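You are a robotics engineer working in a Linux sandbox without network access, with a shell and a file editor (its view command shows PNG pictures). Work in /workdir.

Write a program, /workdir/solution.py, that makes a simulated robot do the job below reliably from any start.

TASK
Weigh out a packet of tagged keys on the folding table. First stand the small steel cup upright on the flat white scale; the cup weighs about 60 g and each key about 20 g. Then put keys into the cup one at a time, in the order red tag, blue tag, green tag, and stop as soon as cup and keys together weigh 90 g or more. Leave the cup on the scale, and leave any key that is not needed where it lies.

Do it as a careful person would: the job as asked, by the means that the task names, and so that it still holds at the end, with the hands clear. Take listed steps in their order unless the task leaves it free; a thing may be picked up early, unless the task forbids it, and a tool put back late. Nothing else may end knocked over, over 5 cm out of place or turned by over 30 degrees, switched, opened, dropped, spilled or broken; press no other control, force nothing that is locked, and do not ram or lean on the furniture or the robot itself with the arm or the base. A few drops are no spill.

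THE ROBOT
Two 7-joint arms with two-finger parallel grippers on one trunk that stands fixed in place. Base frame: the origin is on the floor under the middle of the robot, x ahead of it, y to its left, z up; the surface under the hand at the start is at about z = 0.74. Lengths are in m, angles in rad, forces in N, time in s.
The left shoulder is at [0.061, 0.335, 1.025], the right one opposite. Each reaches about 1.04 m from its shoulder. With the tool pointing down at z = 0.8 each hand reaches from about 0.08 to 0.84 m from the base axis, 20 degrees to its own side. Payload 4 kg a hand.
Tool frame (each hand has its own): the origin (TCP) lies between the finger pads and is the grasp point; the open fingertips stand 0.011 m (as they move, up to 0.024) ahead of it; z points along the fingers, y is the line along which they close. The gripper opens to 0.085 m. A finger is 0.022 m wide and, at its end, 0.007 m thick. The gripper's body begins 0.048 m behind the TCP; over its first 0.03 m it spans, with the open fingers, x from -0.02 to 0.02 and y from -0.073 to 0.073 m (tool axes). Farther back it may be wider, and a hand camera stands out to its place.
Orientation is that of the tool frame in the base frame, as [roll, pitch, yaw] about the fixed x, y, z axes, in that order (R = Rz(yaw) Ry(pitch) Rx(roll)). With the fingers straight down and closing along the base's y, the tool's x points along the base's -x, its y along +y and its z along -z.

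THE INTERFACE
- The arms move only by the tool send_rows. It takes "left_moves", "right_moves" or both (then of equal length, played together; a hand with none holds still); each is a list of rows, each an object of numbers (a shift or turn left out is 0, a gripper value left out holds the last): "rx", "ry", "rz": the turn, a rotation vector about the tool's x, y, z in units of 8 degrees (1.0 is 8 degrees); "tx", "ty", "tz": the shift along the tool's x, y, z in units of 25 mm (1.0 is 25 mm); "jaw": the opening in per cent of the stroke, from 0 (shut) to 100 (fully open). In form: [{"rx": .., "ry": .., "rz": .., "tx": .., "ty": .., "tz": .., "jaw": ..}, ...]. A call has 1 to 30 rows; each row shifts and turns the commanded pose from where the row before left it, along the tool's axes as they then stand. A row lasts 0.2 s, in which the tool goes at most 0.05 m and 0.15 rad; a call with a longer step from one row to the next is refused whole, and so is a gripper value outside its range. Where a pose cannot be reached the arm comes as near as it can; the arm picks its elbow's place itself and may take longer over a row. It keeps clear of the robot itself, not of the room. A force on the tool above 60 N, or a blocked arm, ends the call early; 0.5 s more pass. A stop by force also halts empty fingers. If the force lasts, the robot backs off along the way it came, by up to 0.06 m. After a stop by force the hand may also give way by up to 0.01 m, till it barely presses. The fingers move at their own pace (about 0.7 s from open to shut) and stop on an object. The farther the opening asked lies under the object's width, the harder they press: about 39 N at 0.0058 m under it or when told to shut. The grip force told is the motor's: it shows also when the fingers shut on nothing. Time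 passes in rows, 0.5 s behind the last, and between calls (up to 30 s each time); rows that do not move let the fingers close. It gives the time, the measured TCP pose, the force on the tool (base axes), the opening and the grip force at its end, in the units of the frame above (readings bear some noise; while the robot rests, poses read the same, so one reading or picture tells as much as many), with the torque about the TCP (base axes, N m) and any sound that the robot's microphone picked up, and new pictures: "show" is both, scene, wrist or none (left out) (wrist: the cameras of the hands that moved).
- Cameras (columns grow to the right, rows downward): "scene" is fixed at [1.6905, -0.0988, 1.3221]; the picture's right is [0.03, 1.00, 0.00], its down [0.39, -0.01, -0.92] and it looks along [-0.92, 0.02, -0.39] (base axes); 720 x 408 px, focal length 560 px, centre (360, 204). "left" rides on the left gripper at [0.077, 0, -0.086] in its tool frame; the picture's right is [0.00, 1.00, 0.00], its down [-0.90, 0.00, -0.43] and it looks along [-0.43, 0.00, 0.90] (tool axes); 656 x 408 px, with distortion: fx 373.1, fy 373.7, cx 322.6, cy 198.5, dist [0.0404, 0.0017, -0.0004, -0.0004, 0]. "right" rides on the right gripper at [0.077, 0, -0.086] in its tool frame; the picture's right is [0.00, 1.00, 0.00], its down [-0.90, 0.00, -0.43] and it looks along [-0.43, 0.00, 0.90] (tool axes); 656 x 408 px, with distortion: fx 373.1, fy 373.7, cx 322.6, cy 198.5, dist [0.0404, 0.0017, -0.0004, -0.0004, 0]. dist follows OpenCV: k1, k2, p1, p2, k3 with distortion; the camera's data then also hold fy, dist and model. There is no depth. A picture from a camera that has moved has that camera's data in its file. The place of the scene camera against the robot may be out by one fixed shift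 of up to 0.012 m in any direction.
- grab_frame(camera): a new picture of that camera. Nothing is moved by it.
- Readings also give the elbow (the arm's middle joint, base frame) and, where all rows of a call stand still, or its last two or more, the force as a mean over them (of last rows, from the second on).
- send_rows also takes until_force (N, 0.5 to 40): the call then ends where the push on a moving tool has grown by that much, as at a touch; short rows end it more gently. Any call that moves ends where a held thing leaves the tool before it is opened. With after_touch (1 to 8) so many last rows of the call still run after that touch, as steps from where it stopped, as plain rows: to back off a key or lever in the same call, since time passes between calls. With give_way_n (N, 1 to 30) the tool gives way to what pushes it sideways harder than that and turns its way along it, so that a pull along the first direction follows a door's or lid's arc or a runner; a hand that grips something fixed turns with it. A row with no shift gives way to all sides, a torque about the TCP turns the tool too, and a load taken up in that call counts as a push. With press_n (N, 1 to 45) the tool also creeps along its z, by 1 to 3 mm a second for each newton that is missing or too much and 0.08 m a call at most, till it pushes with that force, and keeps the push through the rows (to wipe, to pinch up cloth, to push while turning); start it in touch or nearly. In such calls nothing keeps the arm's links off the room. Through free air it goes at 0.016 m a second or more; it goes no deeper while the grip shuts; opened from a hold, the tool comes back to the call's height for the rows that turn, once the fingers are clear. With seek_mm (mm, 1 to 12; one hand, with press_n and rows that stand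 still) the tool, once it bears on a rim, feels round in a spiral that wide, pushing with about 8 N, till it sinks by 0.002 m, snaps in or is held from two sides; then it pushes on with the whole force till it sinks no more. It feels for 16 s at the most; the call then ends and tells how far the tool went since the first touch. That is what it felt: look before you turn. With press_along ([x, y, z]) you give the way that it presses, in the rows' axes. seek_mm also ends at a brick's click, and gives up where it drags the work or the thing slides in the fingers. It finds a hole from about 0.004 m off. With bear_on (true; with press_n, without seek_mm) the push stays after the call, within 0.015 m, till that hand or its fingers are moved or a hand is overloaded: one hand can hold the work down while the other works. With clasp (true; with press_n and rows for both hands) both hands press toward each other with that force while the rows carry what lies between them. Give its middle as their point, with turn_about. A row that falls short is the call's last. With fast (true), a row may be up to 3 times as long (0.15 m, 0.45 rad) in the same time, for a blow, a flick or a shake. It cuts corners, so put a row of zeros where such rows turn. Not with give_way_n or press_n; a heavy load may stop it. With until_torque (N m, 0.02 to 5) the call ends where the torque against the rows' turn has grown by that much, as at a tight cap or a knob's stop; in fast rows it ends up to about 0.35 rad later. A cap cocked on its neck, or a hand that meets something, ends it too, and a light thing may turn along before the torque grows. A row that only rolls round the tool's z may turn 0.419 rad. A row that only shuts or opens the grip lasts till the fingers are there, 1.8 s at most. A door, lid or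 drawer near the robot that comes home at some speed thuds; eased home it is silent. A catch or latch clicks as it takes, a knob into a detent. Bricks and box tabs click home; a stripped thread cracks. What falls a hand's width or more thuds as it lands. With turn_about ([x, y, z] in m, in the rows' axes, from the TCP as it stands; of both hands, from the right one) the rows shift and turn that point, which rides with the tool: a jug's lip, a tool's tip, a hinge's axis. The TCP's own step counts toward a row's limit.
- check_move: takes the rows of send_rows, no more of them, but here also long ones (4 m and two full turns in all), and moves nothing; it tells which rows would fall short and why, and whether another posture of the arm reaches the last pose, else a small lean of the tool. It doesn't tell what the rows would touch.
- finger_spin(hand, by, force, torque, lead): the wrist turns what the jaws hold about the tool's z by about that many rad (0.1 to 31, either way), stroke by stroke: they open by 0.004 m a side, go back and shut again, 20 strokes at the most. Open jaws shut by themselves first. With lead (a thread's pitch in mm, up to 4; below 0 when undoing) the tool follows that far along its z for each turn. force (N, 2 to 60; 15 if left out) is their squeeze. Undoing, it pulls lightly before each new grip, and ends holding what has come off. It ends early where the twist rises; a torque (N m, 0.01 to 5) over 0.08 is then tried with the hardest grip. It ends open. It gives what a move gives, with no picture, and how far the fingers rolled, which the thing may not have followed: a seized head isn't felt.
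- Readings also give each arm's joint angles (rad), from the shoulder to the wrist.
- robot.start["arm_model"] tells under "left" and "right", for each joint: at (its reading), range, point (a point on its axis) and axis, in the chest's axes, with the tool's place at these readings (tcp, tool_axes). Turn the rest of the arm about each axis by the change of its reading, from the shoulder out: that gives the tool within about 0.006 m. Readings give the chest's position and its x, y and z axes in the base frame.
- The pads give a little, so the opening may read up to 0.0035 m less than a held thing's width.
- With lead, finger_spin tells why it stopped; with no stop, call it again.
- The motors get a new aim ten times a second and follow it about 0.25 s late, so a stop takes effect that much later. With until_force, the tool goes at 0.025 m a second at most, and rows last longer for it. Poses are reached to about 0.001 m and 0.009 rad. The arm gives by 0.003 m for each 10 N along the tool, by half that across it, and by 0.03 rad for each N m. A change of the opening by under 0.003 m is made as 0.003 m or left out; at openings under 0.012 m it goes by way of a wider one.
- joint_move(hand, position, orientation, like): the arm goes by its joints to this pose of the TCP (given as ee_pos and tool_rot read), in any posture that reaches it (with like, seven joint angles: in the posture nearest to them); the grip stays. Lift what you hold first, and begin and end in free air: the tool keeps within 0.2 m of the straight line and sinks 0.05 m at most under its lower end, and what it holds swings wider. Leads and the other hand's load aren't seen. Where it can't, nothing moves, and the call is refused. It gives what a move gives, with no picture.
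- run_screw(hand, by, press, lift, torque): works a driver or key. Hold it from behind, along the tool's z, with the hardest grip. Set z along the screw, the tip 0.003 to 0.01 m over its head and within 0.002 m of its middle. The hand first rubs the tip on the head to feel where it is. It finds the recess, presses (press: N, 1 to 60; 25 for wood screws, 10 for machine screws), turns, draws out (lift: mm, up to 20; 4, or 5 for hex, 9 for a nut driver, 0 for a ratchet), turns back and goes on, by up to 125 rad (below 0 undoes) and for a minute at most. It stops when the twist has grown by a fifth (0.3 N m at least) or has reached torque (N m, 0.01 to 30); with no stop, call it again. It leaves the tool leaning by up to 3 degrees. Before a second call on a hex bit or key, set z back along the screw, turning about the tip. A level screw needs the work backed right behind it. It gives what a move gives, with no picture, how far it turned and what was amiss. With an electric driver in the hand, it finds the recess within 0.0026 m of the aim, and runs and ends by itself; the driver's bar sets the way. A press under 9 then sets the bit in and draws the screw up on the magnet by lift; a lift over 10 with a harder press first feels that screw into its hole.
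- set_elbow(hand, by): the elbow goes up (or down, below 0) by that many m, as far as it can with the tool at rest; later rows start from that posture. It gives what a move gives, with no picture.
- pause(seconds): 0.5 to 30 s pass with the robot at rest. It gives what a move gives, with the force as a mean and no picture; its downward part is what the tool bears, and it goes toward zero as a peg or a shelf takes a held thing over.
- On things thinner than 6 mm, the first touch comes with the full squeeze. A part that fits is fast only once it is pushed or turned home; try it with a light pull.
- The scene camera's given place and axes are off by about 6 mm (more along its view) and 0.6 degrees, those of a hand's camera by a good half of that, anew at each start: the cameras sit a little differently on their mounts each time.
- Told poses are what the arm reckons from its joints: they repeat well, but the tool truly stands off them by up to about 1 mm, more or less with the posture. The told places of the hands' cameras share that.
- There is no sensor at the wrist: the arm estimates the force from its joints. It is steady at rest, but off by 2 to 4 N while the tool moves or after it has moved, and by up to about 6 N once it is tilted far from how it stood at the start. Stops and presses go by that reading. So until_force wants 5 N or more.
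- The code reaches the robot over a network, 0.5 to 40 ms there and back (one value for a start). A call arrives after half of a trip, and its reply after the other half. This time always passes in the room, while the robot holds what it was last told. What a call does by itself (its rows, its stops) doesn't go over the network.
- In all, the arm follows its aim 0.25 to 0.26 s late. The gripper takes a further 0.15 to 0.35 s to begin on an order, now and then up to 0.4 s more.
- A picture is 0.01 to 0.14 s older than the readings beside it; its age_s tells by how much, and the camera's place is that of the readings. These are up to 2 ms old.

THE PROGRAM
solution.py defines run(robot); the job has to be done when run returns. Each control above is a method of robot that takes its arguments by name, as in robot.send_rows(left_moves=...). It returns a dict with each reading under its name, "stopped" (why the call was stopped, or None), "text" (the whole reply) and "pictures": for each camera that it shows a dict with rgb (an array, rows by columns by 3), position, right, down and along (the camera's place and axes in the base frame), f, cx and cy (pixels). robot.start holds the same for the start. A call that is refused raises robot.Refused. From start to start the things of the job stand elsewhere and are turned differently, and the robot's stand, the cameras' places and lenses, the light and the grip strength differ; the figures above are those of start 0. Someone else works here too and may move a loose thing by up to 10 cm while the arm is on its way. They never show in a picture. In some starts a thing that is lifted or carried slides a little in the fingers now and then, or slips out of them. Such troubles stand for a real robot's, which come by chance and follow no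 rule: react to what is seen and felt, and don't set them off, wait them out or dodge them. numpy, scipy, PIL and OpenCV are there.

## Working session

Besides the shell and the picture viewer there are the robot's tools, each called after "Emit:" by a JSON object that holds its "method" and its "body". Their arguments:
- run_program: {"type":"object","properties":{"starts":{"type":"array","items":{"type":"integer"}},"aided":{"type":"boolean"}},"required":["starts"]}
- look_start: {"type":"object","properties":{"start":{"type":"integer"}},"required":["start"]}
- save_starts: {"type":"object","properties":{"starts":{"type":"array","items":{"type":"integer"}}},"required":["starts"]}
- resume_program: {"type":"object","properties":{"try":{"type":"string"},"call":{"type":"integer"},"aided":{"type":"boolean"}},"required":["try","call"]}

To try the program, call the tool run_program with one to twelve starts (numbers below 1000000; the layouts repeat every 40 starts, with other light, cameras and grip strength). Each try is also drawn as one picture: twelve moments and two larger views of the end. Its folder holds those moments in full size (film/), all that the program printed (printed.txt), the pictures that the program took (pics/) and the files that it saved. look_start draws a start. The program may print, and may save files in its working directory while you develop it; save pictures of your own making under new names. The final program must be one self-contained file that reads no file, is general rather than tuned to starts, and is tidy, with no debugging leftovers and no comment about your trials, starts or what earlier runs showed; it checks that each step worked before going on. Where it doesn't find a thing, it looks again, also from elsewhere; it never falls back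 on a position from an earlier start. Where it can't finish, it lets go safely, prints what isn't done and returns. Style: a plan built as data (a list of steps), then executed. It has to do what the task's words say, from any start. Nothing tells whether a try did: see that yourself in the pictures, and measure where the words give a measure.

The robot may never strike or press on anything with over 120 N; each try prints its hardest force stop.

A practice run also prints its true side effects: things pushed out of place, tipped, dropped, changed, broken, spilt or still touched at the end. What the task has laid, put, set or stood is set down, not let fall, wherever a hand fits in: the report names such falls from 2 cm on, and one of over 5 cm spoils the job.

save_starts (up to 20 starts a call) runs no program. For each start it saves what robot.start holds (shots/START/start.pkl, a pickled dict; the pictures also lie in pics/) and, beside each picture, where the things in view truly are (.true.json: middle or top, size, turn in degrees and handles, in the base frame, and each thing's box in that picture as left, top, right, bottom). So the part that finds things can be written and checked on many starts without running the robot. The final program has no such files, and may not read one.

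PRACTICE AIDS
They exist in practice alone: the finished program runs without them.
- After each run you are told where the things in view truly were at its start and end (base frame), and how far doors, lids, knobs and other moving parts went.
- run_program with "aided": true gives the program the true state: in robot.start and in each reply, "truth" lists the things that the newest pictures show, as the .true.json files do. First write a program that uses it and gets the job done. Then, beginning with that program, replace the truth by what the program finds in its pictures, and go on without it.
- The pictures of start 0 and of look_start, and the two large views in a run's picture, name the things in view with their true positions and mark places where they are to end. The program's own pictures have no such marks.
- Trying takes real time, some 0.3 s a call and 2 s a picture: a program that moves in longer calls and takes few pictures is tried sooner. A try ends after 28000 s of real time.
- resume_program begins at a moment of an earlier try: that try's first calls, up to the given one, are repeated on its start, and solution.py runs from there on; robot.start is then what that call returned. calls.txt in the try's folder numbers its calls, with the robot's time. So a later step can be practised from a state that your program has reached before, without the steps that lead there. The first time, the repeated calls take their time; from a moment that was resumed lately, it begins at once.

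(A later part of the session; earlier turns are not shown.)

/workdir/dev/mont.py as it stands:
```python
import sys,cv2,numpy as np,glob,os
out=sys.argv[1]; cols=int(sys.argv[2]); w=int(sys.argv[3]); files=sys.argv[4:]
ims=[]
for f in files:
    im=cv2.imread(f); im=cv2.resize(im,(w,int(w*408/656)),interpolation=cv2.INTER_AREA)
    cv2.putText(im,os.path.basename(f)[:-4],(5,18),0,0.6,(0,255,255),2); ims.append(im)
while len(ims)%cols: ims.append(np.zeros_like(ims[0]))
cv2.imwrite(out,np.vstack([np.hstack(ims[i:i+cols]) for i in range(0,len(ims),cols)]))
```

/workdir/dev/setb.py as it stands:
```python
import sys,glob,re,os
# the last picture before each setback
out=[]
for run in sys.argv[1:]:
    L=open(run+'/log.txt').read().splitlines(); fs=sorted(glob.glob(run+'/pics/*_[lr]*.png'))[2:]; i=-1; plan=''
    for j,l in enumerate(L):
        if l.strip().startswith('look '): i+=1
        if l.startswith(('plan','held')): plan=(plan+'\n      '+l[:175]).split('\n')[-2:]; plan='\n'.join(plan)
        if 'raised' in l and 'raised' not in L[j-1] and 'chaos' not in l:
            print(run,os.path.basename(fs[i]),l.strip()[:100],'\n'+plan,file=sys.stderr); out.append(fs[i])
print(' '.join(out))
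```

Emit:
{"method": "run_program", "body": {"starts": [100,101,102,103,104,105,106,107,108,109,110,111]}}

```text
start 100: the program ran to its end; ended at 183 s after 110 calls; force stops 0; side effects: none; picture: runs/015_start100/film.png
truly, at the start (base frame, m): steel cup middle [0.8, -0.25, 0.787], turned -90.0 degrees; packing scale pan top [0.838, -0.02, 0.758], turned -90.0 degrees; house key with tag middle [0.611, -0.054, 0.744], turned -27.0 degrees; house key with tag middle [0.631, 0.175, 0.744], turned 32.0 degrees; white kettle lid middle [0.603, -0.32, 0.963], turned to -0.0 degrees (shut 0.0, open 82.0); house key with tag middle [0.544, 0.03, 0.744], turned -90.0 degrees; white kettle middle [0.577, -0.31, 0.862], turned 160.0 degrees; white kettle switch middle [0.588, -0.211, 0.786], turned to 0.0 degrees (shut 0.0, open 14.0); kettle base middle [0.607, -0.321, 0.759], turned 160.0 degrees; packing scale tare button middle [0.734, -0.075, 0.759], slid to -0.0 (shut 0.0, open 0.002)
truly, at the end (base frame, m): steel cup middle [0.834, -0.021, 0.797], turned -65.0 degrees; packing scale pan top [0.838, -0.02, 0.758], turned -90.0 degrees; house key with tag middle [0.838, -0.023, 0.806], turned -116.0 degrees; house key with tag middle [0.831, -0.021, 0.809], turned -116.0 degrees; white kettle lid middle [0.603, -0.32, 0.963], turned to -0.0 degrees (shut 0.0, open 82.0); white kettle middle [0.577, -0.31, 0.862], turned 160.0 degrees; white kettle switch middle [0.588, -0.211, 0.786], turned to 0.0 degrees (shut 0.0, open 14.0); kettle base middle [0.607, -0.321, 0.759], turned 160.0 degrees
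truly, parts that move: white kettle lid turns from 0 (shut) to 82 (open) degrees: -0 at the start, -0 to -0 on the way, -0 at the end; white kettle switch turns from 0 (shut) to 14 (open) degrees: 0 at the start, 0 to 0 on the way, 0 at the end; packing scale tare button slides from 0 (shut) to 2 (open) mm: -0 at the start, -0 to -0 on the way, -0 at the end
The cup with 0 keys weighs 60 g.
The cup with 1 keys weighs 76 g.
The cup with 2 keys weighs 92 g.

start 101: the program ran to its end; ended at 194 s after 119 calls; force stops 0; side effects: none; picture: runs/015_start101/film.png
truly, at the start (base frame, m): steel cup middle [0.8, -0.3, 0.787], turned -90.0 degrees; packing scale pan top [0.838, -0.07, 0.758], turned -90.0 degrees; house key with tag middle [0.577, -0.102, 0.744], turned -115.0 degrees; house key with tag middle [0.636, 0.125, 0.744], turned 123.0 degrees; white kettle lid middle [0.603, -0.37, 0.963], turned to -0.0 degrees (shut 0.0, open 82.0); white kettle middle [0.577, -0.36, 0.862], turned 160.0 degrees; white kettle switch middle [0.588, -0.261, 0.786], turned to 0.0 degrees (shut 0.0, open 14.0); kettle base middle [0.607, -0.371, 0.759], turned 160.0 degrees; wicker tray middle [0.67, -0.365, 0.767], turned -90.0 degrees; kettle base cord middle [0.698, -0.498, 0.824]; kettle base plug middle [0.75, -0.538, 0.93], turned -180.0 degrees; house key with tag middle [0.544, -0.02, 0.744], turned -90.0 degrees
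truly, at the end (base frame, m): steel cup middle [0.839, -0.071, 0.797], turned -30.0 degrees; packing scale pan top [0.838, -0.07, 0.758], turned -90.0 degrees; house key with tag middle [0.844, -0.071, 0.806], turned -73.0 degrees; house key with tag middle [0.837, -0.076, 0.808], turned -91.0 degrees; white kettle lid middle [0.603, -0.37, 0.963], turned to -0.0 degrees (shut 0.0, open 82.0); white kettle middle [0.577, -0.36, 0.862], turned 160.0 degrees; white kettle switch middle [0.588, -0.261, 0.786], turned to 0.0 degrees (shut 0.0, open 14.0); kettle base middle [0.607, -0.371, 0.759], turned 160.0 degrees
truly, parts that move: white kettle lid turns from 0 (shut) to 82 (open) degrees: -0 at the start, -0 to -0 on the way, -0 at the end; white kettle switch turns from 0 (shut) to 14 (open) degrees: 0 at the start, 0 to 0 on the way, 0 at the end; packing scale tare button slides from 0 (shut) to 2 (open) mm: -0 at the start, -0 to -0 on the way, -0 at the end
The cup with 0 keys weighs 60 g.
The cup with 1 keys weighs 76 g.
Setback in 'put the blue key in the cup, if it is needed': it is no longer where it was
The cup with 2 keys weighs 92 g.

start 102: the program ran to its end; ended at 185 s after 108 calls; force stops 0; side effects: none; picture: runs/015_start102/film.png
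truly, at the start (base frame, m): steel cup middle [0.8, -0.25, 0.787], turned -90.0 degrees; packing scale pan top [0.838, -0.02, 0.758], turned -90.0 degrees; house key with tag middle [0.585, -0.067, 0.744], turned -23.0 degrees; house key with tag middle [0.722, 0.169, 0.744], turned 148.0 degrees; white kettle lid middle [0.603, -0.321, 0.963], turned to -0.0 degrees (shut 0.0, open 82.0); white kettle middle [0.577, -0.311, 0.862], turned 160.0 degrees; white kettle switch middle [0.588, -0.212, 0.786], turned to 0.0 degrees (shut 0.0, open 14.0); kettle base middle [0.607, -0.321, 0.759], turned 160.0 degrees; kettle base plug middle [0.75, -0.488, 0.93], turned 180.0 degrees; kettle base cord middle [0.698, -0.449, 0.824]; house key with tag middle [0.544, 0.03, 0.744], turned -90.0 degrees; wicker tray middle [0.67, -0.315, 0.767], turned -90.0 degrees
truly, at the end (base frame, m): steel cup middle [0.838, -0.02, 0.797], turned -74.0 degrees; packing scale pan top [0.838, -0.02, 0.758], turned -90.0 degrees; house key with tag middle [0.843, -0.022, 0.806], turned -114.0 degrees; house key with tag middle [0.836, -0.02, 0.809], turned -114.0 degrees; white kettle lid middle [0.603, -0.321, 0.963], turned to -0.0 degrees (shut 0.0, open 82.0); white kettle middle [0.577, -0.311, 0.862], turned 160.0 degrees; white kettle switch middle [0.588, -0.212, 0.786], turned to 0.0 degrees (shut 0.0, open 14.0); kettle base middle [0.607, -0.321, 0.759], turned 160.0 degrees
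truly, parts that move: white kettle lid turns from 0 (shut) to 82 (open) degrees: -0 at the start, -0 to -0 on the way, -0 at the end; white kettle switch turns from 0 (shut) to 14 (open) degrees: 0 at the start, 0 to 0 on the way, 0 at the end; packing scale tare button slides from 0 (shut) to 2 (open) mm: -0 at the start, -0 to -0 on the way, -0 at the end
The cup with 0 keys weighs 60 g.
The cup with 1 keys weighs 76 g.
The cup with 2 keys weighs 92 g.

start 103: the program ran to its end; ended at 176 s after 108 calls; force stops 0; side effects: none; picture: runs/015_start103/film.png
truly, at the start (base frame, m): steel cup middle [0.85, -0.35, 0.787], turned -90.0 degrees; packing scale pan top [0.888, -0.12, 0.758], turned -90.0 degrees; house key with tag middle [0.711, -0.187, 0.744], turned -11.0 degrees; house key with tag middle [0.742, 0.068, 0.744], turned -159.0 degrees; white kettle lid middle [0.653, -0.421, 0.963], turned to -0.0 degrees (shut 0.0, open 82.0); white kettle middle [0.627, -0.411, 0.862], turned 160.0 degrees; white kettle switch middle [0.638, -0.312, 0.786], turned to 0.0 degrees (shut 0.0, open 14.0); kettle base middle [0.657, -0.421, 0.759], turned 160.0 degrees; wicker tray middle [0.72, -0.415, 0.767], turned -90.0 degrees; kettle base cord middle [0.748, -0.549, 0.824]; house key with tag middle [0.594, -0.07, 0.744], turned -90.0 degrees; kettle base plug middle [0.8, -0.588, 0.93], turned 180.0 degrees
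truly, at the end (base frame, m): steel cup middle [0.886, -0.121, 0.797], turned -14.0 degrees; packing scale pan top [0.888, -0.12, 0.758], turned -90.0 degrees; house key with tag middle [0.891, -0.122, 0.806], turned -78.0 degrees; house key with tag middle [0.884, -0.127, 0.809], turned -97.0 degrees; white kettle lid middle [0.653, -0.421, 0.963], turned to -0.0 degrees (shut 0.0, open 82.0); white kettle middle [0.627, -0.411, 0.862], turned 160.0 degrees; white kettle switch middle [0.638, -0.312, 0.786], turned to 0.0 degrees (shut 0.0, open 14.0)
truly, parts that move: white kettle lid turns from 0 (shut) to 82 (open) degrees: -0 at the start, -0 to -0 on the way, -0 at the end; white kettle switch turns from 0 (shut) to 14 (open) degrees: 0 at the start, 0 to 0 on the way, 0 at the end; packing scale tare button slides from 0 (shut) to 2 (open) mm: -0 at the start, -0 to -0 on the way, -0 at the end
The cup with 0 keys weighs 60 g.
The cup with 1 keys weighs 76 g.
The cup with 2 keys weighs 92 g.

start 104: the program ran to its end; ended at 178 s after 109 calls; force stops 0; side effects: none; picture: runs/015_start104/film.png
truly, at the start (base frame, m): steel cup middle [0.85, -0.3, 0.787], turned -90.0 degrees; packing scale pan top [0.888, -0.07, 0.758], turned -90.0 degrees; house key with tag middle [0.71, -0.07, 0.744], turned -153.0 degrees; house key with tag middle [0.665, 0.093, 0.744], turned -106.0 degrees; white kettle lid middle [0.653, -0.371, 0.963], turned to -0.0 degrees (shut 0.0, open 82.0); white kettle middle [0.627, -0.361, 0.862], turned 160.0 degrees; white kettle switch middle [0.638, -0.262, 0.786], turned to 0.0 degrees (shut 0.0, open 14.0); house key with tag middle [0.594, -0.02, 0.744], turned -90.0 degrees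; kettle base middle [0.657, -0.371, 0.759], turned 160.0 degrees; wicker tray middle [0.72, -0.365, 0.767], turned -90.0 degrees; kettle base cord middle [0.748, -0.499, 0.824]; kettle base plug middle [0.8, -0.538, 0.93], turned 180.0 degrees
truly, at the end (base frame, m): steel cup middle [0.889, -0.069, 0.797], turned -22.0 degrees; packing scale pan top [0.888, -0.07, 0.758], turned -90.0 degrees; house key with tag middle [0.893, -0.072, 0.806], turned -113.0 degrees; house key with tag middle [0.886, -0.071, 0.809], turned -114.0 degrees; white kettle lid middle [0.653, -0.371, 0.963], turned to -0.0 degrees (shut 0.0, open 82.0); white kettle middle [0.627, -0.361, 0.862], turned 160.0 degrees; white kettle switch middle [0.638, -0.262, 0.786], turned to 0.0 degrees (shut 0.0, open 14.0)
truly, parts that move: white kettle lid turns from 0 (shut) to 82 (open) degrees: -0 at the start, -0 to -0 on the way, -0 at the end; white kettle switch turns from 0 (shut) to 14 (open) degrees: 0 at the start, 0 to 0 on the way, 0 at the end; packing scale tare button slides from 0 (shut) to 2 (open) mm: -0 at the start, -0 to -0 on the way, -0 at the end
The cup with 0 keys weighs 60 g.
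The cup with 1 keys weighs 76 g.
The cup with 2 keys weighs 92 g.

start 105: the program ran to its end; ended at 215 s after 127 calls; force stops 0; side effects: none; picture: runs/015_start105/film.png
truly, at the start (base frame, m): steel cup middle [0.75, -0.3, 0.787], turned -90.0 degrees; packing scale pan top [0.788, -0.07, 0.758], turned -90.0 degrees; house key with tag middle [0.579, -0.091, 0.744], turned -59.0 degrees; house key with tag middle [0.654, 0.137, 0.744], turned 78.0 degrees; white kettle lid middle [0.553, -0.371, 0.963], turned to -0.0 degrees (shut 0.0, open 82.0); white kettle middle [0.527, -0.361, 0.862], turned 160.0 degrees; house key with tag middle [0.494, -0.02, 0.744], turned -90.0 degrees; white kettle switch middle [0.538, -0.262, 0.786], turned to 0.0 degrees (shut 0.0, open 14.0); kettle base middle [0.557, -0.371, 0.759], turned 160.0 degrees; wicker tray middle [0.62, -0.365, 0.767], turned -90.0 degrees; packing scale tare button middle [0.684, -0.125, 0.759], slid to -0.0 (shut 0.0, open 0.002)
truly, at the end (base frame, m): steel cup middle [0.787, -0.071, 0.797], turned -69.0 degrees; packing scale pan top [0.788, -0.07, 0.758], turned -90.0 degrees; house key with tag middle [0.791, -0.071, 0.806], turned -118.0 degrees; house key with tag middle [0.787, -0.065, 0.808], turned -107.0 degrees; white kettle lid middle [0.553, -0.371, 0.963], turned to -0.0 degrees (shut 0.0, open 82.0); white kettle middle [0.527, -0.361, 0.862], turned 160.0 degrees; white kettle switch middle [0.538, -0.262, 0.786], turned to 0.0 degrees (shut 0.0, open 14.0); kettle base middle [0.557, -0.371, 0.759], turned 160.0 degrees; kettle base plug middle [0.7, -0.538, 0.93], turned 180.0 degrees; kettle base cord middle [0.648, -0.499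, 0.824]; wicker tray middle [0.62, -0.365, 0.767], turned -90.0 degrees
truly, parts that move: white kettle lid turns from 0 (shut) to 82 (open) degrees: -0 at the start, -0 to -0 on the way, -0 at the end; white kettle switch turns from 0 (shut) to 14 (open) degrees: 0 at the start, 0 to 0 on the way, 0 at the end; packing scale tare button slides from 0 (shut) to 2 (open) mm: -0 at the start, -0 to -0 on the way, -0 at the end
The cup with 0 keys weighs 60 g.
Setback in 'put the red key in the cup, if it is needed': it is no longer where it was
The cup with 1 keys weighs 76 g.
The cup with 2 keys weighs 92 g.

start 106: the program ran to its end; ended at 176 s after 107 calls; force stops 0; side effects: none; picture: runs/015_start106/film.png
truly, at the start (base frame, m): steel cup middle [0.85, -0.3, 0.787], turned -90.0 degrees; packing scale pan top [0.888, -0.07, 0.758], turned -90.0 degrees; house key with tag middle [0.617, -0.09, 0.744], turned -105.0 degrees; house key with tag middle [0.681, 0.057, 0.744], turned -47.0 degrees; white kettle lid middle [0.653, -0.371, 0.963], turned to -0.0 degrees (shut 0.0, open 82.0); white kettle middle [0.627, -0.361, 0.862], turned 160.0 degrees; white kettle switch middle [0.638, -0.262, 0.786], turned to 0.0 degrees (shut 0.0, open 14.0); kettle base middle [0.657, -0.371, 0.759], turned 160.0 degrees; kettle base plug middle [0.8, -0.538, 0.93], turned 180.0 degrees; kettle base cord middle [0.748, -0.499, 0.824]; wicker tray middle [0.72, -0.365, 0.767], turned -90.0 degrees; house key with tag middle [0.594, -0.02, 0.744], turned -90.0 degrees
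truly, at the end (base frame, m): steel cup middle [0.889, -0.067, 0.797], turned -22.0 degrees; packing scale pan top [0.888, -0.07, 0.758], turned -90.0 degrees; house key with tag middle [0.894, -0.067, 0.806], turned -66.0 degrees; house key with tag middle [0.888, -0.073, 0.808], turned -82.0 degrees; white kettle lid middle [0.653, -0.371, 0.963], turned to -0.0 degrees (shut 0.0, open 82.0); white kettle middle [0.627, -0.361, 0.862], turned 160.0 degrees; white kettle switch middle [0.638, -0.262, 0.786], turned to 0.0 degrees (shut 0.0, open 14.0)
truly, parts that move: white kettle lid turns from 0 (shut) to 82 (open) degrees: -0 at the start, -0 to -0 on the way, -0 at the end; white kettle switch turns from 0 (shut) to 14 (open) degrees: 0 at the start, 0 to 0 on the way, 0 at the end; packing scale tare button slides from 0 (shut) to 2 (open) mm: -0 at the start, -0 to -0 on the way, -0 at the end
The cup with 0 keys weighs 60 g.
The cup with 1 keys weighs 76 g.
The cup with 2 keys weighs 92 g.

start 107: the program ran to its end; ended at 209 s after 117 calls; force stops 0; side effects: none; picture: runs/015_start107/film.png
truly, at the start (base frame, m): steel cup middle [0.8, -0.35, 0.787], turned -90.0 degrees; packing scale pan top [0.838, -0.12, 0.758], turned -90.0 degrees; house key with tag middle [0.63, -0.13, 0.744], turned 113.0 degrees; house key with tag middle [0.637, 0.048, 0.744], turned 69.0 degrees; white kettle lid middle [0.603, -0.42, 0.963], turned to -0.0 degrees (shut 0.0, open 82.0); house key with tag middle [0.544, -0.07, 0.744], turned -90.0 degrees; white kettle middle [0.577, -0.41, 0.862], turned 160.0 degrees; white kettle switch middle [0.588, -0.311, 0.786], turned to 0.0 degrees (shut 0.0, open 14.0)
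truly, at the end (base frame, m): steel cup middle [0.839, -0.118, 0.797], turned -30.0 degrees; packing scale pan top [0.838, -0.12, 0.758], turned -90.0 degrees; house key with tag middle [0.843, -0.121, 0.806], turned -120.0 degrees; house key with tag middle [0.838, -0.117, 0.809], turned -120.0 degrees; white kettle lid middle [0.603, -0.42, 0.963], turned to -0.0 degrees (shut 0.0, open 82.0); white kettle middle [0.577, -0.41, 0.862], turned 160.0 degrees; white kettle switch middle [0.588, -0.311, 0.786], turned to 0.0 degrees (shut 0.0, open 14.0); kettle base middle [0.607, -0.421, 0.759], turned 160.0 degrees
truly, parts that move: white kettle lid turns from 0 (shut) to 82 (open) degrees: -0 at the start, -0 to -0 on the way, -0 at the end; white kettle switch turns from 0 (shut) to 14 (open) degrees: 0 at the start, 0 to 0 on the way, 0 at the end; packing scale tare button slides from 0 (shut) to 2 (open) mm: -0 at the start, -0 to -0 on the way, -0 at the end
The cup with 0 keys weighs 60 g.
The cup with 1 keys weighs 76 g.
The cup with 2 keys weighs 92 g.

start 108: the program ran to its end; ended at 173 s after 106 calls; force stops 0; side effects: none; picture: runs/015_start108/film.png
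truly, at the start (base frame, m): steel cup middle [0.75, -0.3, 0.787], turned -90.0 degrees; packing scale pan top [0.788, -0.07, 0.758], turned -90.0 degrees; house key with tag middle [0.55, -0.104, 0.744], turned 175.0 degrees; house key with tag middle [0.554, 0.064, 0.744], turned 122.0 degrees; white kettle lid middle [0.553, -0.371, 0.963], turned to -0.0 degrees (shut 0.0, open 82.0); white kettle middle [0.527, -0.361, 0.862], turned 160.0 degrees; white kettle switch middle [0.538, -0.262, 0.786], turned to 0.0 degrees (shut 0.0, open 14.0); kettle base plug middle [0.7, -0.538, 0.93], turned 180.0 degrees; kettle base middle [0.557, -0.371, 0.759], turned 160.0 degrees; kettle base cord middle [0.648, -0.499, 0.824]; wicker tray middle [0.62, -0.365, 0.767], turned -90.0 degrees; house key with tag middle [0.494, -0.02, 0.744], turned -90.0 degrees; packing scale tare button middle [0.684, -0.125, 0.759], slid to -0.0 (shut 0.0, open 0.002)
truly, at the end (base frame, m): steel cup middle [0.791, -0.069, 0.797], turned -31.0 degrees; packing scale pan top [0.788, -0.07, 0.758], turned -90.0 degrees; house key with tag middle [0.795, -0.072, 0.806], turned -121.0 degrees; house key with tag middle [0.789, -0.068, 0.808], turned -121.0 degrees; white kettle lid middle [0.553, -0.371, 0.963], turned to -0.0 degrees (shut 0.0, open 82.0); white kettle middle [0.527, -0.361, 0.862], turned 160.0 degrees; white kettle switch middle [0.538, -0.262, 0.786], turned to 0.0 degrees (shut 0.0, open 14.0); kettle base middle [0.557, -0.371, 0.759], turned 160.0 degrees; kettle base plug middle [0.7, -0.538, 0.93], turned 180.0 degrees; kettle base cord middle [0.648, -0.499, 0.824]; wicker tray middle [0.62, -0.365, 0.767], turned -90.0 degrees
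truly, parts that move: white kettle lid turns from 0 (shut) to 82 (open) degrees: -0 at the start, -0 to -0 on the way, -0 at the end; white kettle switch turns from 0 (shut) to 14 (open) degrees: 0 at the start, 0 to 0 on the way, 0 at the end; packing scale tare button slides from 0 (shut) to 2 (open) mm: -0 at the start, -0 to -0 on the way, -0 at the end
The cup with 0 keys weighs 60 g.
The cup with 1 keys weighs 76 g.
The cup with 2 keys weighs 92 g.

start 109: the program ran to its end; ended at 245 s after 145 calls; force stops 0; side effects: none; picture: runs/015_start109/film.png
truly, at the start (base frame, m): steel cup middle [0.75, -0.35, 0.787], turned -90.0 degrees; packing scale pan top [0.788, -0.12, 0.758], turned -90.0 degrees; house key with tag middle [0.628, -0.182, 0.744], turned 0.0 degrees; house key with tag middle [0.722, 0.008, 0.744], turned 106.0 degrees; white kettle lid middle [0.553, -0.421, 0.963], turned to -0.0 degrees (shut 0.0, open 82.0); white kettle middle [0.527, -0.411, 0.862], turned 160.0 degrees; house key with tag middle [0.494, -0.07, 0.744], turned -90.0 degrees; white kettle switch middle [0.538, -0.312, 0.786], turned to 0.0 degrees (shut 0.0, open 14.0); kettle base middle [0.557, -0.421, 0.759], turned 160.0 degrees; kettle base plug middle [0.7, -0.588, 0.93], turned 180.0 degrees; kettle base cord middle [0.648, -0.549, 0.824]; wicker tray middle [0.62, -0.415, 0.767], turned -90.0 degrees
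truly, at the end (base frame, m): steel cup middle [0.788, -0.122, 0.797], turned -24.0 degrees; packing scale pan top [0.788, -0.121, 0.758], turned -90.0 degrees; house key with tag middle [0.792, -0.124, 0.806], turned -122.0 degrees; house key with tag middle [0.785, -0.122, 0.809], turned -123.0 degrees; white kettle lid middle [0.553, -0.421, 0.963], turned to -0.0 degrees (shut 0.0, open 82.0); white kettle middle [0.527, -0.411, 0.862], turned 160.0 degrees; white kettle switch middle [0.538, -0.312, 0.786], turned to 0.0 degrees (shut 0.0, open 14.0); kettle base middle [0.557, -0.421, 0.759], turned 160.0 degrees
truly, parts that move: white kettle lid turns from 0 (shut) to 82 (open) degrees: -0 at the start, -0 to -0 on the way, -0 at the end; white kettle switch turns from 0 (shut) to 14 (open) degrees: 0 at the start, 0 to 0 on the way, 0 at the end; packing scale tare button slides from 0 (shut) to 2 (open) mm: -0 at the start, -0 to -0 on the way, -0 at the end
The cup with 0 keys weighs 60 g.
The cup with 1 keys weighs 76 g.
Setback in 'put the blue key in the cup, if it is needed': the fingers did not shut on it
Setback in 'put the blue key in the cup, if it is needed': the fingers did not shut on it
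The cup with 2 keys weighs 92 g.

start 110: the program ran to its end; ended at 332 s after 186 calls; force stops 0; side effects: none; picture: runs/015_start110/film.png
truly, at the start (base frame, m): steel cup middle [0.8, -0.3, 0.787], turned -90.0 degrees; packing scale pan top [0.838, -0.07, 0.758], turned -90.0 degrees; house key with tag middle [0.622, -0.124, 0.744], turned 113.0 degrees; house key with tag middle [0.671, 0.094, 0.744], turned 154.0 degrees; white kettle lid middle [0.603, -0.371, 0.963], turned to -0.0 degrees (shut 0.0, open 82.0); white kettle middle [0.577, -0.361, 0.862], turned 160.0 degrees; white kettle switch middle [0.588, -0.262, 0.786], turned to 0.0 degrees (shut 0.0, open 14.0); kettle base middle [0.607, -0.371, 0.759], turned 160.0 degrees; house key with tag middle [0.544, -0.02, 0.744], turned -90.0 degrees; wicker tray middle [0.67, -0.365, 0.767], turned -90.0 degrees; kettle base cord middle [0.698, -0.499, 0.824]; kettle base plug middle [0.75, -0.538, 0.93], turned 180.0 degrees; packing scale tare button middle [0.734, -0.125, 0.759], slid to -0.0 (shut 0.0, open 0.002)
truly, at the end (base frame, m): steel cup middle [0.838, -0.074, 0.797], turned -32.0 degrees; packing scale pan top [0.838, -0.07, 0.758], turned -90.0 degrees; house key with tag middle [0.841, -0.076, 0.806], turned -123.0 degrees; house key with tag middle [0.812, 0.012, 0.763], turned 32.0 degrees; white kettle lid middle [0.603, -0.371, 0.963], turned to -0.0 degrees (shut 0.0, open 82.0); white kettle middle [0.577, -0.361, 0.862], turned 160.0 degrees; white kettle switch middle [0.588, -0.262, 0.786], turned to 0.0 degrees (shut 0.0, open 14.0); kettle base middle [0.607, -0.371, 0.759], turned 160.0 degrees
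truly, parts that move: white kettle lid turns from 0 (shut) to 82 (open) degrees: -0 at the start, -0 to -0 on the way, -0 at the end; white kettle switch turns from 0 (shut) to 14 (open) degrees: 0 at the start, 0 to 0 on the way, 0 at the end; packing scale tare button slides from 0 (shut) to 2 (open) mm: -0 at the start, -0 to -0 on the way, -0 at the end
The cup with 0 keys weighs 60 g.
The cup with 1 keys weighs 76 g.
Setback in 'put the blue key in the cup, if it is needed': it is no longer where it was
Setback in 'put the blue key in the cup, if it is needed': it has shifted in the fingers
The cup with 1 keys weighs 76 g.
Setback in 'put the blue key in the cup, if it is needed': it is no longer where it was
Setback in 'put the blue key in the cup, if it is needed': it is no longer where it was
Setback in 'put the blue key in the cup, if it is needed': it is no longer where it was
Setback in 'put the blue key in the cup, if it is needed': it is no longer where it was
Setback in 'put the blue key in the cup, if it is needed': it is no longer where it was
Setback in 'put the blue key in the cup, if it is needed': it is no longer where it was
Not done: put the blue key in the cup, if it is needed; put the green key in the cup, if it is needed

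start 111: the program ran to its end; ended at 178 s after 108 calls; force stops 0; side effects: none; picture: runs/015_start111/film.png
truly, at the start (base frame, m): steel cup middle [0.75, -0.3, 0.787], turned -90.0 degrees; packing scale pan top [0.788, -0.07, 0.758], turned -90.0 degrees; house key with tag middle [0.517, -0.13, 0.744], turned -134.0 degrees; house key with tag middle [0.585, 0.044, 0.744], turned -15.0 degrees; white kettle lid middle [0.553, -0.37, 0.963], turned to -0.0 degrees (shut 0.0, open 82.0); white kettle middle [0.527, -0.36, 0.862], turned 160.0 degrees; white kettle switch middle [0.538, -0.261, 0.786], turned to 0.0 degrees (shut 0.0, open 14.0); kettle base middle [0.557, -0.371, 0.759], turned 160.0 degrees; house key with tag middle [0.494, -0.02, 0.744], turned -90.0 degrees; kettle base plug middle [0.7, -0.538, 0.93], turned -180.0 degrees; kettle base cord middle [0.648, -0.498, 0.824]; wicker tray middle [0.62, -0.365, 0.767], turned -90.0 degrees
truly, at the end (base frame, m): steel cup middle [0.785, -0.07, 0.797], turned -80.0 degrees; packing scale pan top [0.788, -0.07, 0.758], turned -90.0 degrees; house key with tag middle [0.789, -0.072, 0.806], turned -119.0 degrees; house key with tag middle [0.784, -0.068, 0.81], turned -118.0 degrees; white kettle lid middle [0.553, -0.37, 0.963], turned to -0.0 degrees (shut 0.0, open 82.0); white kettle middle [0.527, -0.36, 0.862], turned 160.0 degrees; white kettle switch middle [0.538, -0.261, 0.786], turned to 0.0 degrees (shut 0.0, open 14.0); kettle base middle [0.557, -0.371, 0.759], turned 160.0 degrees; kettle base plug middle [0.7, -0.538, 0.93], turned -180.0 degrees; kettle base cord middle [0.648, -0.498, 0.824]; wicker tray middle [0.62, -0.365, 0.767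], turned -90.0 degrees
truly, parts that move: white kettle lid turns from 0 (shut) to 82 (open) degrees: -0 at the start, -0 to -0 on the way, -0 at the end; white kettle switch turns from 0 (shut) to 14 (open) degrees: 0 at the start, 0 to 0 on the way, 0 at the end; packing scale tare button slides from 0 (shut) to 2 (open) mm: -0 at the start, -0 to -0 on the way, -0 at the end
The cup with 0 keys weighs 60 g.
The cup with 1 keys weighs 76 g.
The cup with 2 keys weighs 92 g.
```

```bash
cd /workdir && python3 dev/mont.py view/m1.png 4 440 $(python3 dev/setb.py runs/015_start109 runs/015_start110 runs/015_start101 runs/015_start105 2>view/err.txt); cat view/err.txt | cut -c1-190
```

```text
runs/015_start109 112_left.png grip raised the fingers did not shut on it 
      plan left -4.75 [ 0.6848 -0.0051  0.7657] hold [-0.0125  0.      0.0257] [ 0.1736 -0.     -0.9848] az 17 gap 0.037 roll -134 slide None
      plan left -4.55 [ 0.6859 -0.0022  0.7657] hold [-0.0075  0.      0.0257] [ 0.1736 -0.     -0.9848] az 17 gap 0.044 roll -135 slide None
runs/015_start109 133_left.png grip raised the fingers did not shut on it 
      plan left -5.01 [ 0.6883 -0.0032  0.7647] hold [-0.009   0.      0.0247] [ 0.  0. -1.] az 0 gap 0.037 roll -135 slide None
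      plan left -4.86 [ 0.6891 -0.0013  0.7647] hold [-0.004   0.      0.0247] [ 0.  0. -1.] az 0 gap 0.044 roll -135 slide None
runs/015_start110 111_left.png close_in raised it is no longer where it was 
      plan left -2.36 [0.6547 0.0511 0.7657] hold [-0.0125  0.      0.0257] [ 0.1736 -0.     -0.9848] az 64 gap 0.044 roll -91 slide None
      plan left -2.36 [0.6531 0.0593 0.7657] hold [-0.0125  0.      0.0257] [ 0.1736 -0.     -0.9848] az 64 gap 0.044 roll -91 slide None
runs/015_start110 138_left.png insert_key raised it has shifted in the fingers 
      plan left -2.36 [0.5569 0.0335 0.7657] hold [-0.0125  0.      0.0257] [ 0.1736 -0.     -0.9848] az 52 gap 0.044 roll -97 slide None
      held [0.001  0.     0.0011] -16.0 tip [-0.0023  0.      0.0237]
runs/015_start110 154_left.png close_in raised it is no longer where it was 
      plan left -7.9 [0.7878 0.0489 0.7653] hold [-0.0205  0.      0.0253] [ 0.5736 -0.     -0.8192] az -46 gap 0.037 roll 155 slide None
      plan none
runs/015_start110 165_left.png close_in raised it is no longer where it was 
      plan left -6.72 [0.7891 0.0458 0.766 ] hold [-0.0158  0.      0.026 ] [ 0.342  -0.     -0.9397] az -53 gap 0.037 roll 149 slide None
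      plan none
runs/015_start110 177_left.png close_in raised it is no longer where it was 
      plan left -7.87 [0.7865 0.0494 0.7653] hold [-0.0205  0.      0.0253] [ 0.5736 -0.     -0.8192] az -53 gap 0.037 roll 149 slide None
      plan none
runs/015_start110 188_left.png close_in raised it is no longer where it was 
      plan left -9.04 [0.789  0.0456 0.766 ] hold [-0.0158  0.      0.026 ] [ 0.342  -0.     -0.9397] az -53 gap 0.037 roll 149 slide None
      plan none
runs/015_start110 199_left.png close_in raised it is no longer where it was 
      plan left -9.76 [0.7866 0.0495 0.7653] hold [-0.0205  0.      0.0253] [ 0.5736 -0.     -0.8192] az -53 gap 0.037 roll 149 slide None
      plan none
runs/015_start110 210_left.png close_in raised it is no longer where it was 
      plan left -10.85 [0.7889 0.0457 0.766 ] hold [-0.0158  0.      0.026 ] [ 0.342  -0.     -0.9397] az -53 gap 0.037 roll 149 slide None
      plan none
runs/015_start101 108_left.png close_in raised it is no longer where it was 
      plan left -2.06 [0.6016 0.0984 0.7657] hold [-0.0125  0.      0.0257] [ 0.1736 -0.     -0.9848] az 32 gap 0.044 roll -125 slide None
      plan left -2.06 [0.6018 0.1021 0.7657] hold [-0.0125  0.      0.0257] [ 0.1736 -0.     -0.9848] az 33 gap 0.044 roll -123 slide None
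runs/015_start105 084_left.png close_in raised it is no longer where it was 
      plan left -0.93 [ 0.6132 -0.0705  0.7657] hold [-0.0125  0.      0.0257] [ 0.1736 -0.     -0.9848] az -149 gap 0.044 roll 67 slide None
      plan left -0.93 [ 0.6133 -0.0705  0.7657] hold [-0.0125  0.      0.0257] [ 0.1736 -0.     -0.9848] az -149 gap 0.044 roll 67 slide None
```

View /workdir/view/m1.png

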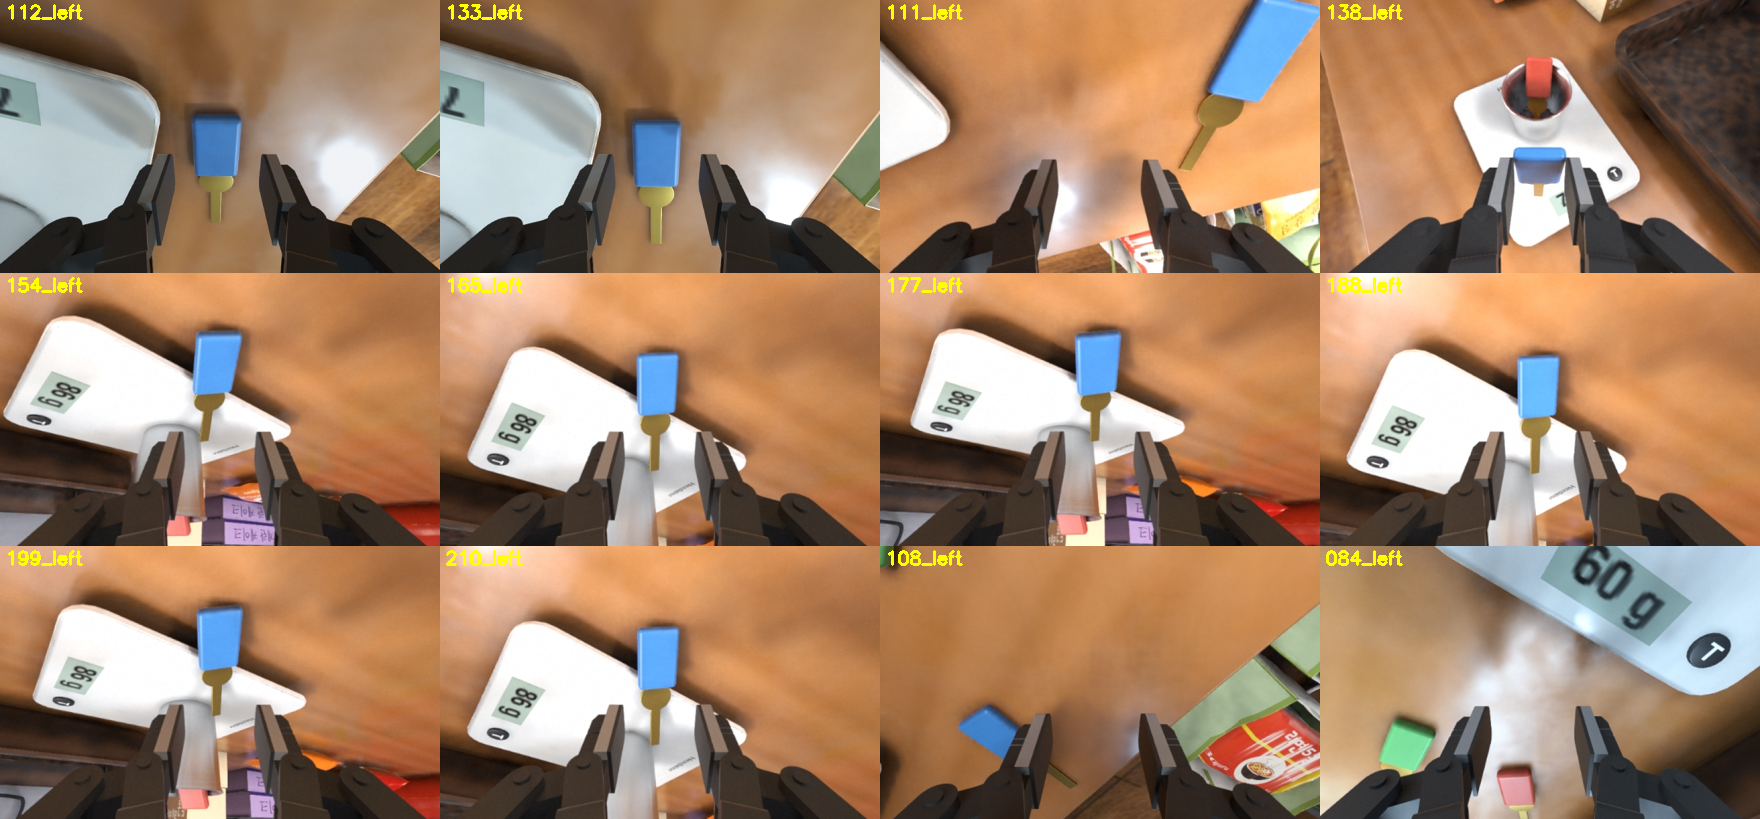

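```bash
cd /workdir && n=$(grep -n "has shifted" runs/015_start110/log.txt | head -1 | cut -d: -f1); sed -n "$((n-16)),$((n+22))p" runs/015_start110/log.txt | cut -c1-270; sed -n '1,400p' runs/015_start110/calls.txt | sed -n '100,128p' | cut -c1-200
```

```text
    look left t=159.2
    seek_key DONE scale=[ 0.8201 -0.0693  0.758 ] cup=[ 0.8401 -0.0738  0.836 ] keys={'green': (array([ 0.5726, -0.0198,  0.74  ]), 180), 'blue': (array([0.5655, 0.0434, 0.74  ]), 52)} packed={'red': -0.6244717673232627}
plan left -2.36 [0.5578 0.0336 0.7657] hold [-0.0125  0.      0.0257] [ 0.1736 -0.     -0.9848] az 52 gap 0.044 roll -97 slide None
    run_to left t=165.9 p=[0.5577 0.0336 0.8302] z=[ 0.11  0.14 -0.98] gap=0.0850 elbow=[0.38 0.23 1.28] q=[ 0.32  0.93 -0.62  1.3   0.74  1.14  1.15] miss=0.0009
    look left t=168.3
plan left -2.36 [0.5569 0.0335 0.7657] hold [-0.0125  0.      0.0257] [ 0.1736 -0.     -0.9848] az 52 gap 0.044 roll -97 slide None
    run_to left t=170.9 p=[0.5565 0.0345 0.7895] z=[ 0.1   0.14 -0.99] gap=0.0446 elbow=[0.39 0.22 1.26] q=[ 0.33  0.98 -0.58  1.33  0.76  1.08  1.11] miss=0.0018
    look left t=172.0
    close_in DONE scale=[ 0.8201 -0.0693  0.758 ] cup=[ 0.8401 -0.0738  0.836 ] keys={'green': (array([ 0.5723, -0.0191,  0.74  ]), -180)} packed={'red': -0.6244717673232627}
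    feel True left t=174.8 p=[0.5565 0.0332 0.7637] z=[ 0.11  0.14 -0.98] gap=0.0446 elbow=[0.4  0.21 1.25] q=[ 0.35  1.02 -0.56  1.34  0.78  1.02  1.09] left=[-0.0004 -0.0003  0.0119]
    grip left t=177.2 p=[0.5564 0.0334 0.766 ] z=[ 0.11  0.14 -0.98] gap=0.0281 elbow=[0.4  0.22 1.25] q=[ 0.35  1.01 -0.56  1.34  0.78  1.03  1.09]
    run_to left t=178.5 p=[0.557  0.0333 0.7958] z=[ 0.11  0.14 -0.98] gap=0.0281 elbow=[0.39 0.22 1.26] q=[ 0.34  0.97 -0.58  1.32  0.75  1.08  1.12] miss=0.0007
    take_key DONE scale=[ 0.8201 -0.0693  0.758 ] cup=[ 0.8401 -0.0738  0.836 ] keys={'green': (array([ 0.5723, -0.0191,  0.74  ]), -180)} packed={'red': -0.6244717673232627}
    run_to left t=184.2 p=[ 0.7221 -0.0128  0.9404] z=[ 0.68 -0.36 -0.64] gap=0.0281 elbow=[0.3  0.21 1.35] q=[ 0.47  0.7  -0.    1.59  0.44 -0.03 -0.42] miss=0.0020
    look left t=185.3
held [0.001  0.     0.0011] -16.0 tip [-0.0023  0.      0.0237]
    insert_key raised it has shifted in the fingers
    run_to raised the left hand was stopped in row 6 (left hand): the held thing left the tool; the commanded pose is now the measured one
    recover DONE scale=[ 0.8201 -0.0693  0.758 ] cup=[ 0.8405 -0.0743  0.836 ] keys={'green': (array([ 0.5723, -0.0191,  0.74  ]), -180)} packed={'red': -0.6244717673232627}
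    run_to left t=190.5 p=[ 0.7553 -0.0456  0.9215] z=[ 0.48 -0.27 -0.84] gap=0.0000 elbow=[0.38 0.22 1.28] q=[ 0.35  0.92 -0.34  1.03  0.42  0.66 -0.23] miss=0.0013
    look left t=193.3
    weigh DONE scale=[ 0.8201 -0.0696  0.758 ] cup=[ 0.8397 -0.074   0.836 ] keys={'green': (array([ 0.5723, -0.0191,  0.74  ]), -180)} packed={'red': -0.6244717673232627}
    run_to left t=195.9 p=[0.6362 0.0255 0.9428] z=[ 0.48 -0.25 -0.84] gap=0.0853 elbow=[0.28 0.27 1.38] q=[ 0.3   0.59 -0.29  1.6   0.42  0.42 -0.35] miss=0.0013
    look left t=197.0
    seek_key DONE scale=[ 0.8201 -0.0696  0.758 ] cup=[ 0.8397 -0.074   0.836 ] keys={'green': (array([ 0.5732, -0.0198,  0.74  ]), 180), 'blue': (array([0.8019, 0.0341, 0.74  ]), -46)} packed={'red': -0.6244717673232627}
plan left -7.9 [0.7878 0.0489 0.7653] hold [-0.0205  0.      0.0253] [ 0.5736 -0.     -0.8192] az -46 gap 0.037 roll 155 slide None
plan none
    run_to left t=204.2 p=[0.7879 0.0477 0.83  ] z=[ 0.39 -0.42 -0.82] gap=0.0853 elbow=[0.41 0.24 1.25] q=[ 0.26  1.01  0.04  1.11 -0.66  0.58 -2.1 ] miss=0.0013
    look left t=206.6
    close_in raised it is no longer where it was
    recover DONE scale=[ 0.8201 -0.0696  0.758 ] cup=[ 0.8397 -0.074   0.836 ] keys={'green': (array([ 0.5732, -0.0198,  0.74  ]), 180)} packed={'red': -0.6244717673232627}
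    run_to left t=215.6 p=[0.7322 0.0711 0.9423] z=[ 0.5  -0.2  -0.84] gap=0.0374 elbow=[0.33 0.28 1.34] q=[ 0.21  0.73 -0.27  1.33  0.33  0.55 -0.22] miss=0.0013
    look left t=218.0
    seek_key DONE scale=[ 0.8201 -0.0696  0.758 ] cup=[ 0.8397 -0.074   0.836 ] keys={'green': (array([ 0.5732, -0.0198,  0.74  ]), 180), 'blue': (array([0.7987, 0.0331, 0.74  ]), -53)} packed={'red': -0.6244717673232627}
plan left -6.72 [0.7891 0.0458 0.766 ] hold [-0.0158  0.      0.026 ] [ 0.342  -0.     -0.9397] az -53 gap 0.037 roll 149 slide None
plan none
    run_to left t=225.4 p=[0.7899 0.0465 0.8309] z=[ 0.21 -0.27 -0.94] gap=0.0853 elbow=[0.43 0.2  1.19] q=[ 0.34  1.17  0.2   0.62 -0.44  1.1  -2.36] miss=0.0014
    look left t=227.9
    close_in raised it is no longer where it was
100 159.2 s pause
101 159.2 s grab_frame
102 165.9 s send_rows
103 167.2 s send_rows
104 168.3 s pause
105 168.3 s grab_frame
106 170.9 s send_rows
107 172.0 s pause
108 172.0 s grab_frame
109 174.8 s send_rows
110 175.6 s send_rows
111 177.2 s send_rows
112 178.5 s send_rows
113 184.2 s send_rows
114 185.3 s pause
115 185.3 s grab_frame
116 186.7 s send_rows
117 188.1 s send_rows
118 188.8 s send_rows
119 190.5 s send_rows
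120 192.2 s send_rows
121 193.3 s pause
122 193.3 s grab_frame
123 195.9 s send_rows
124 197.0 s pause
125 197.0 s grab_frame
126 204.2 s send_rows
127 205.5 s send_rows
128 206.6 s pause
```

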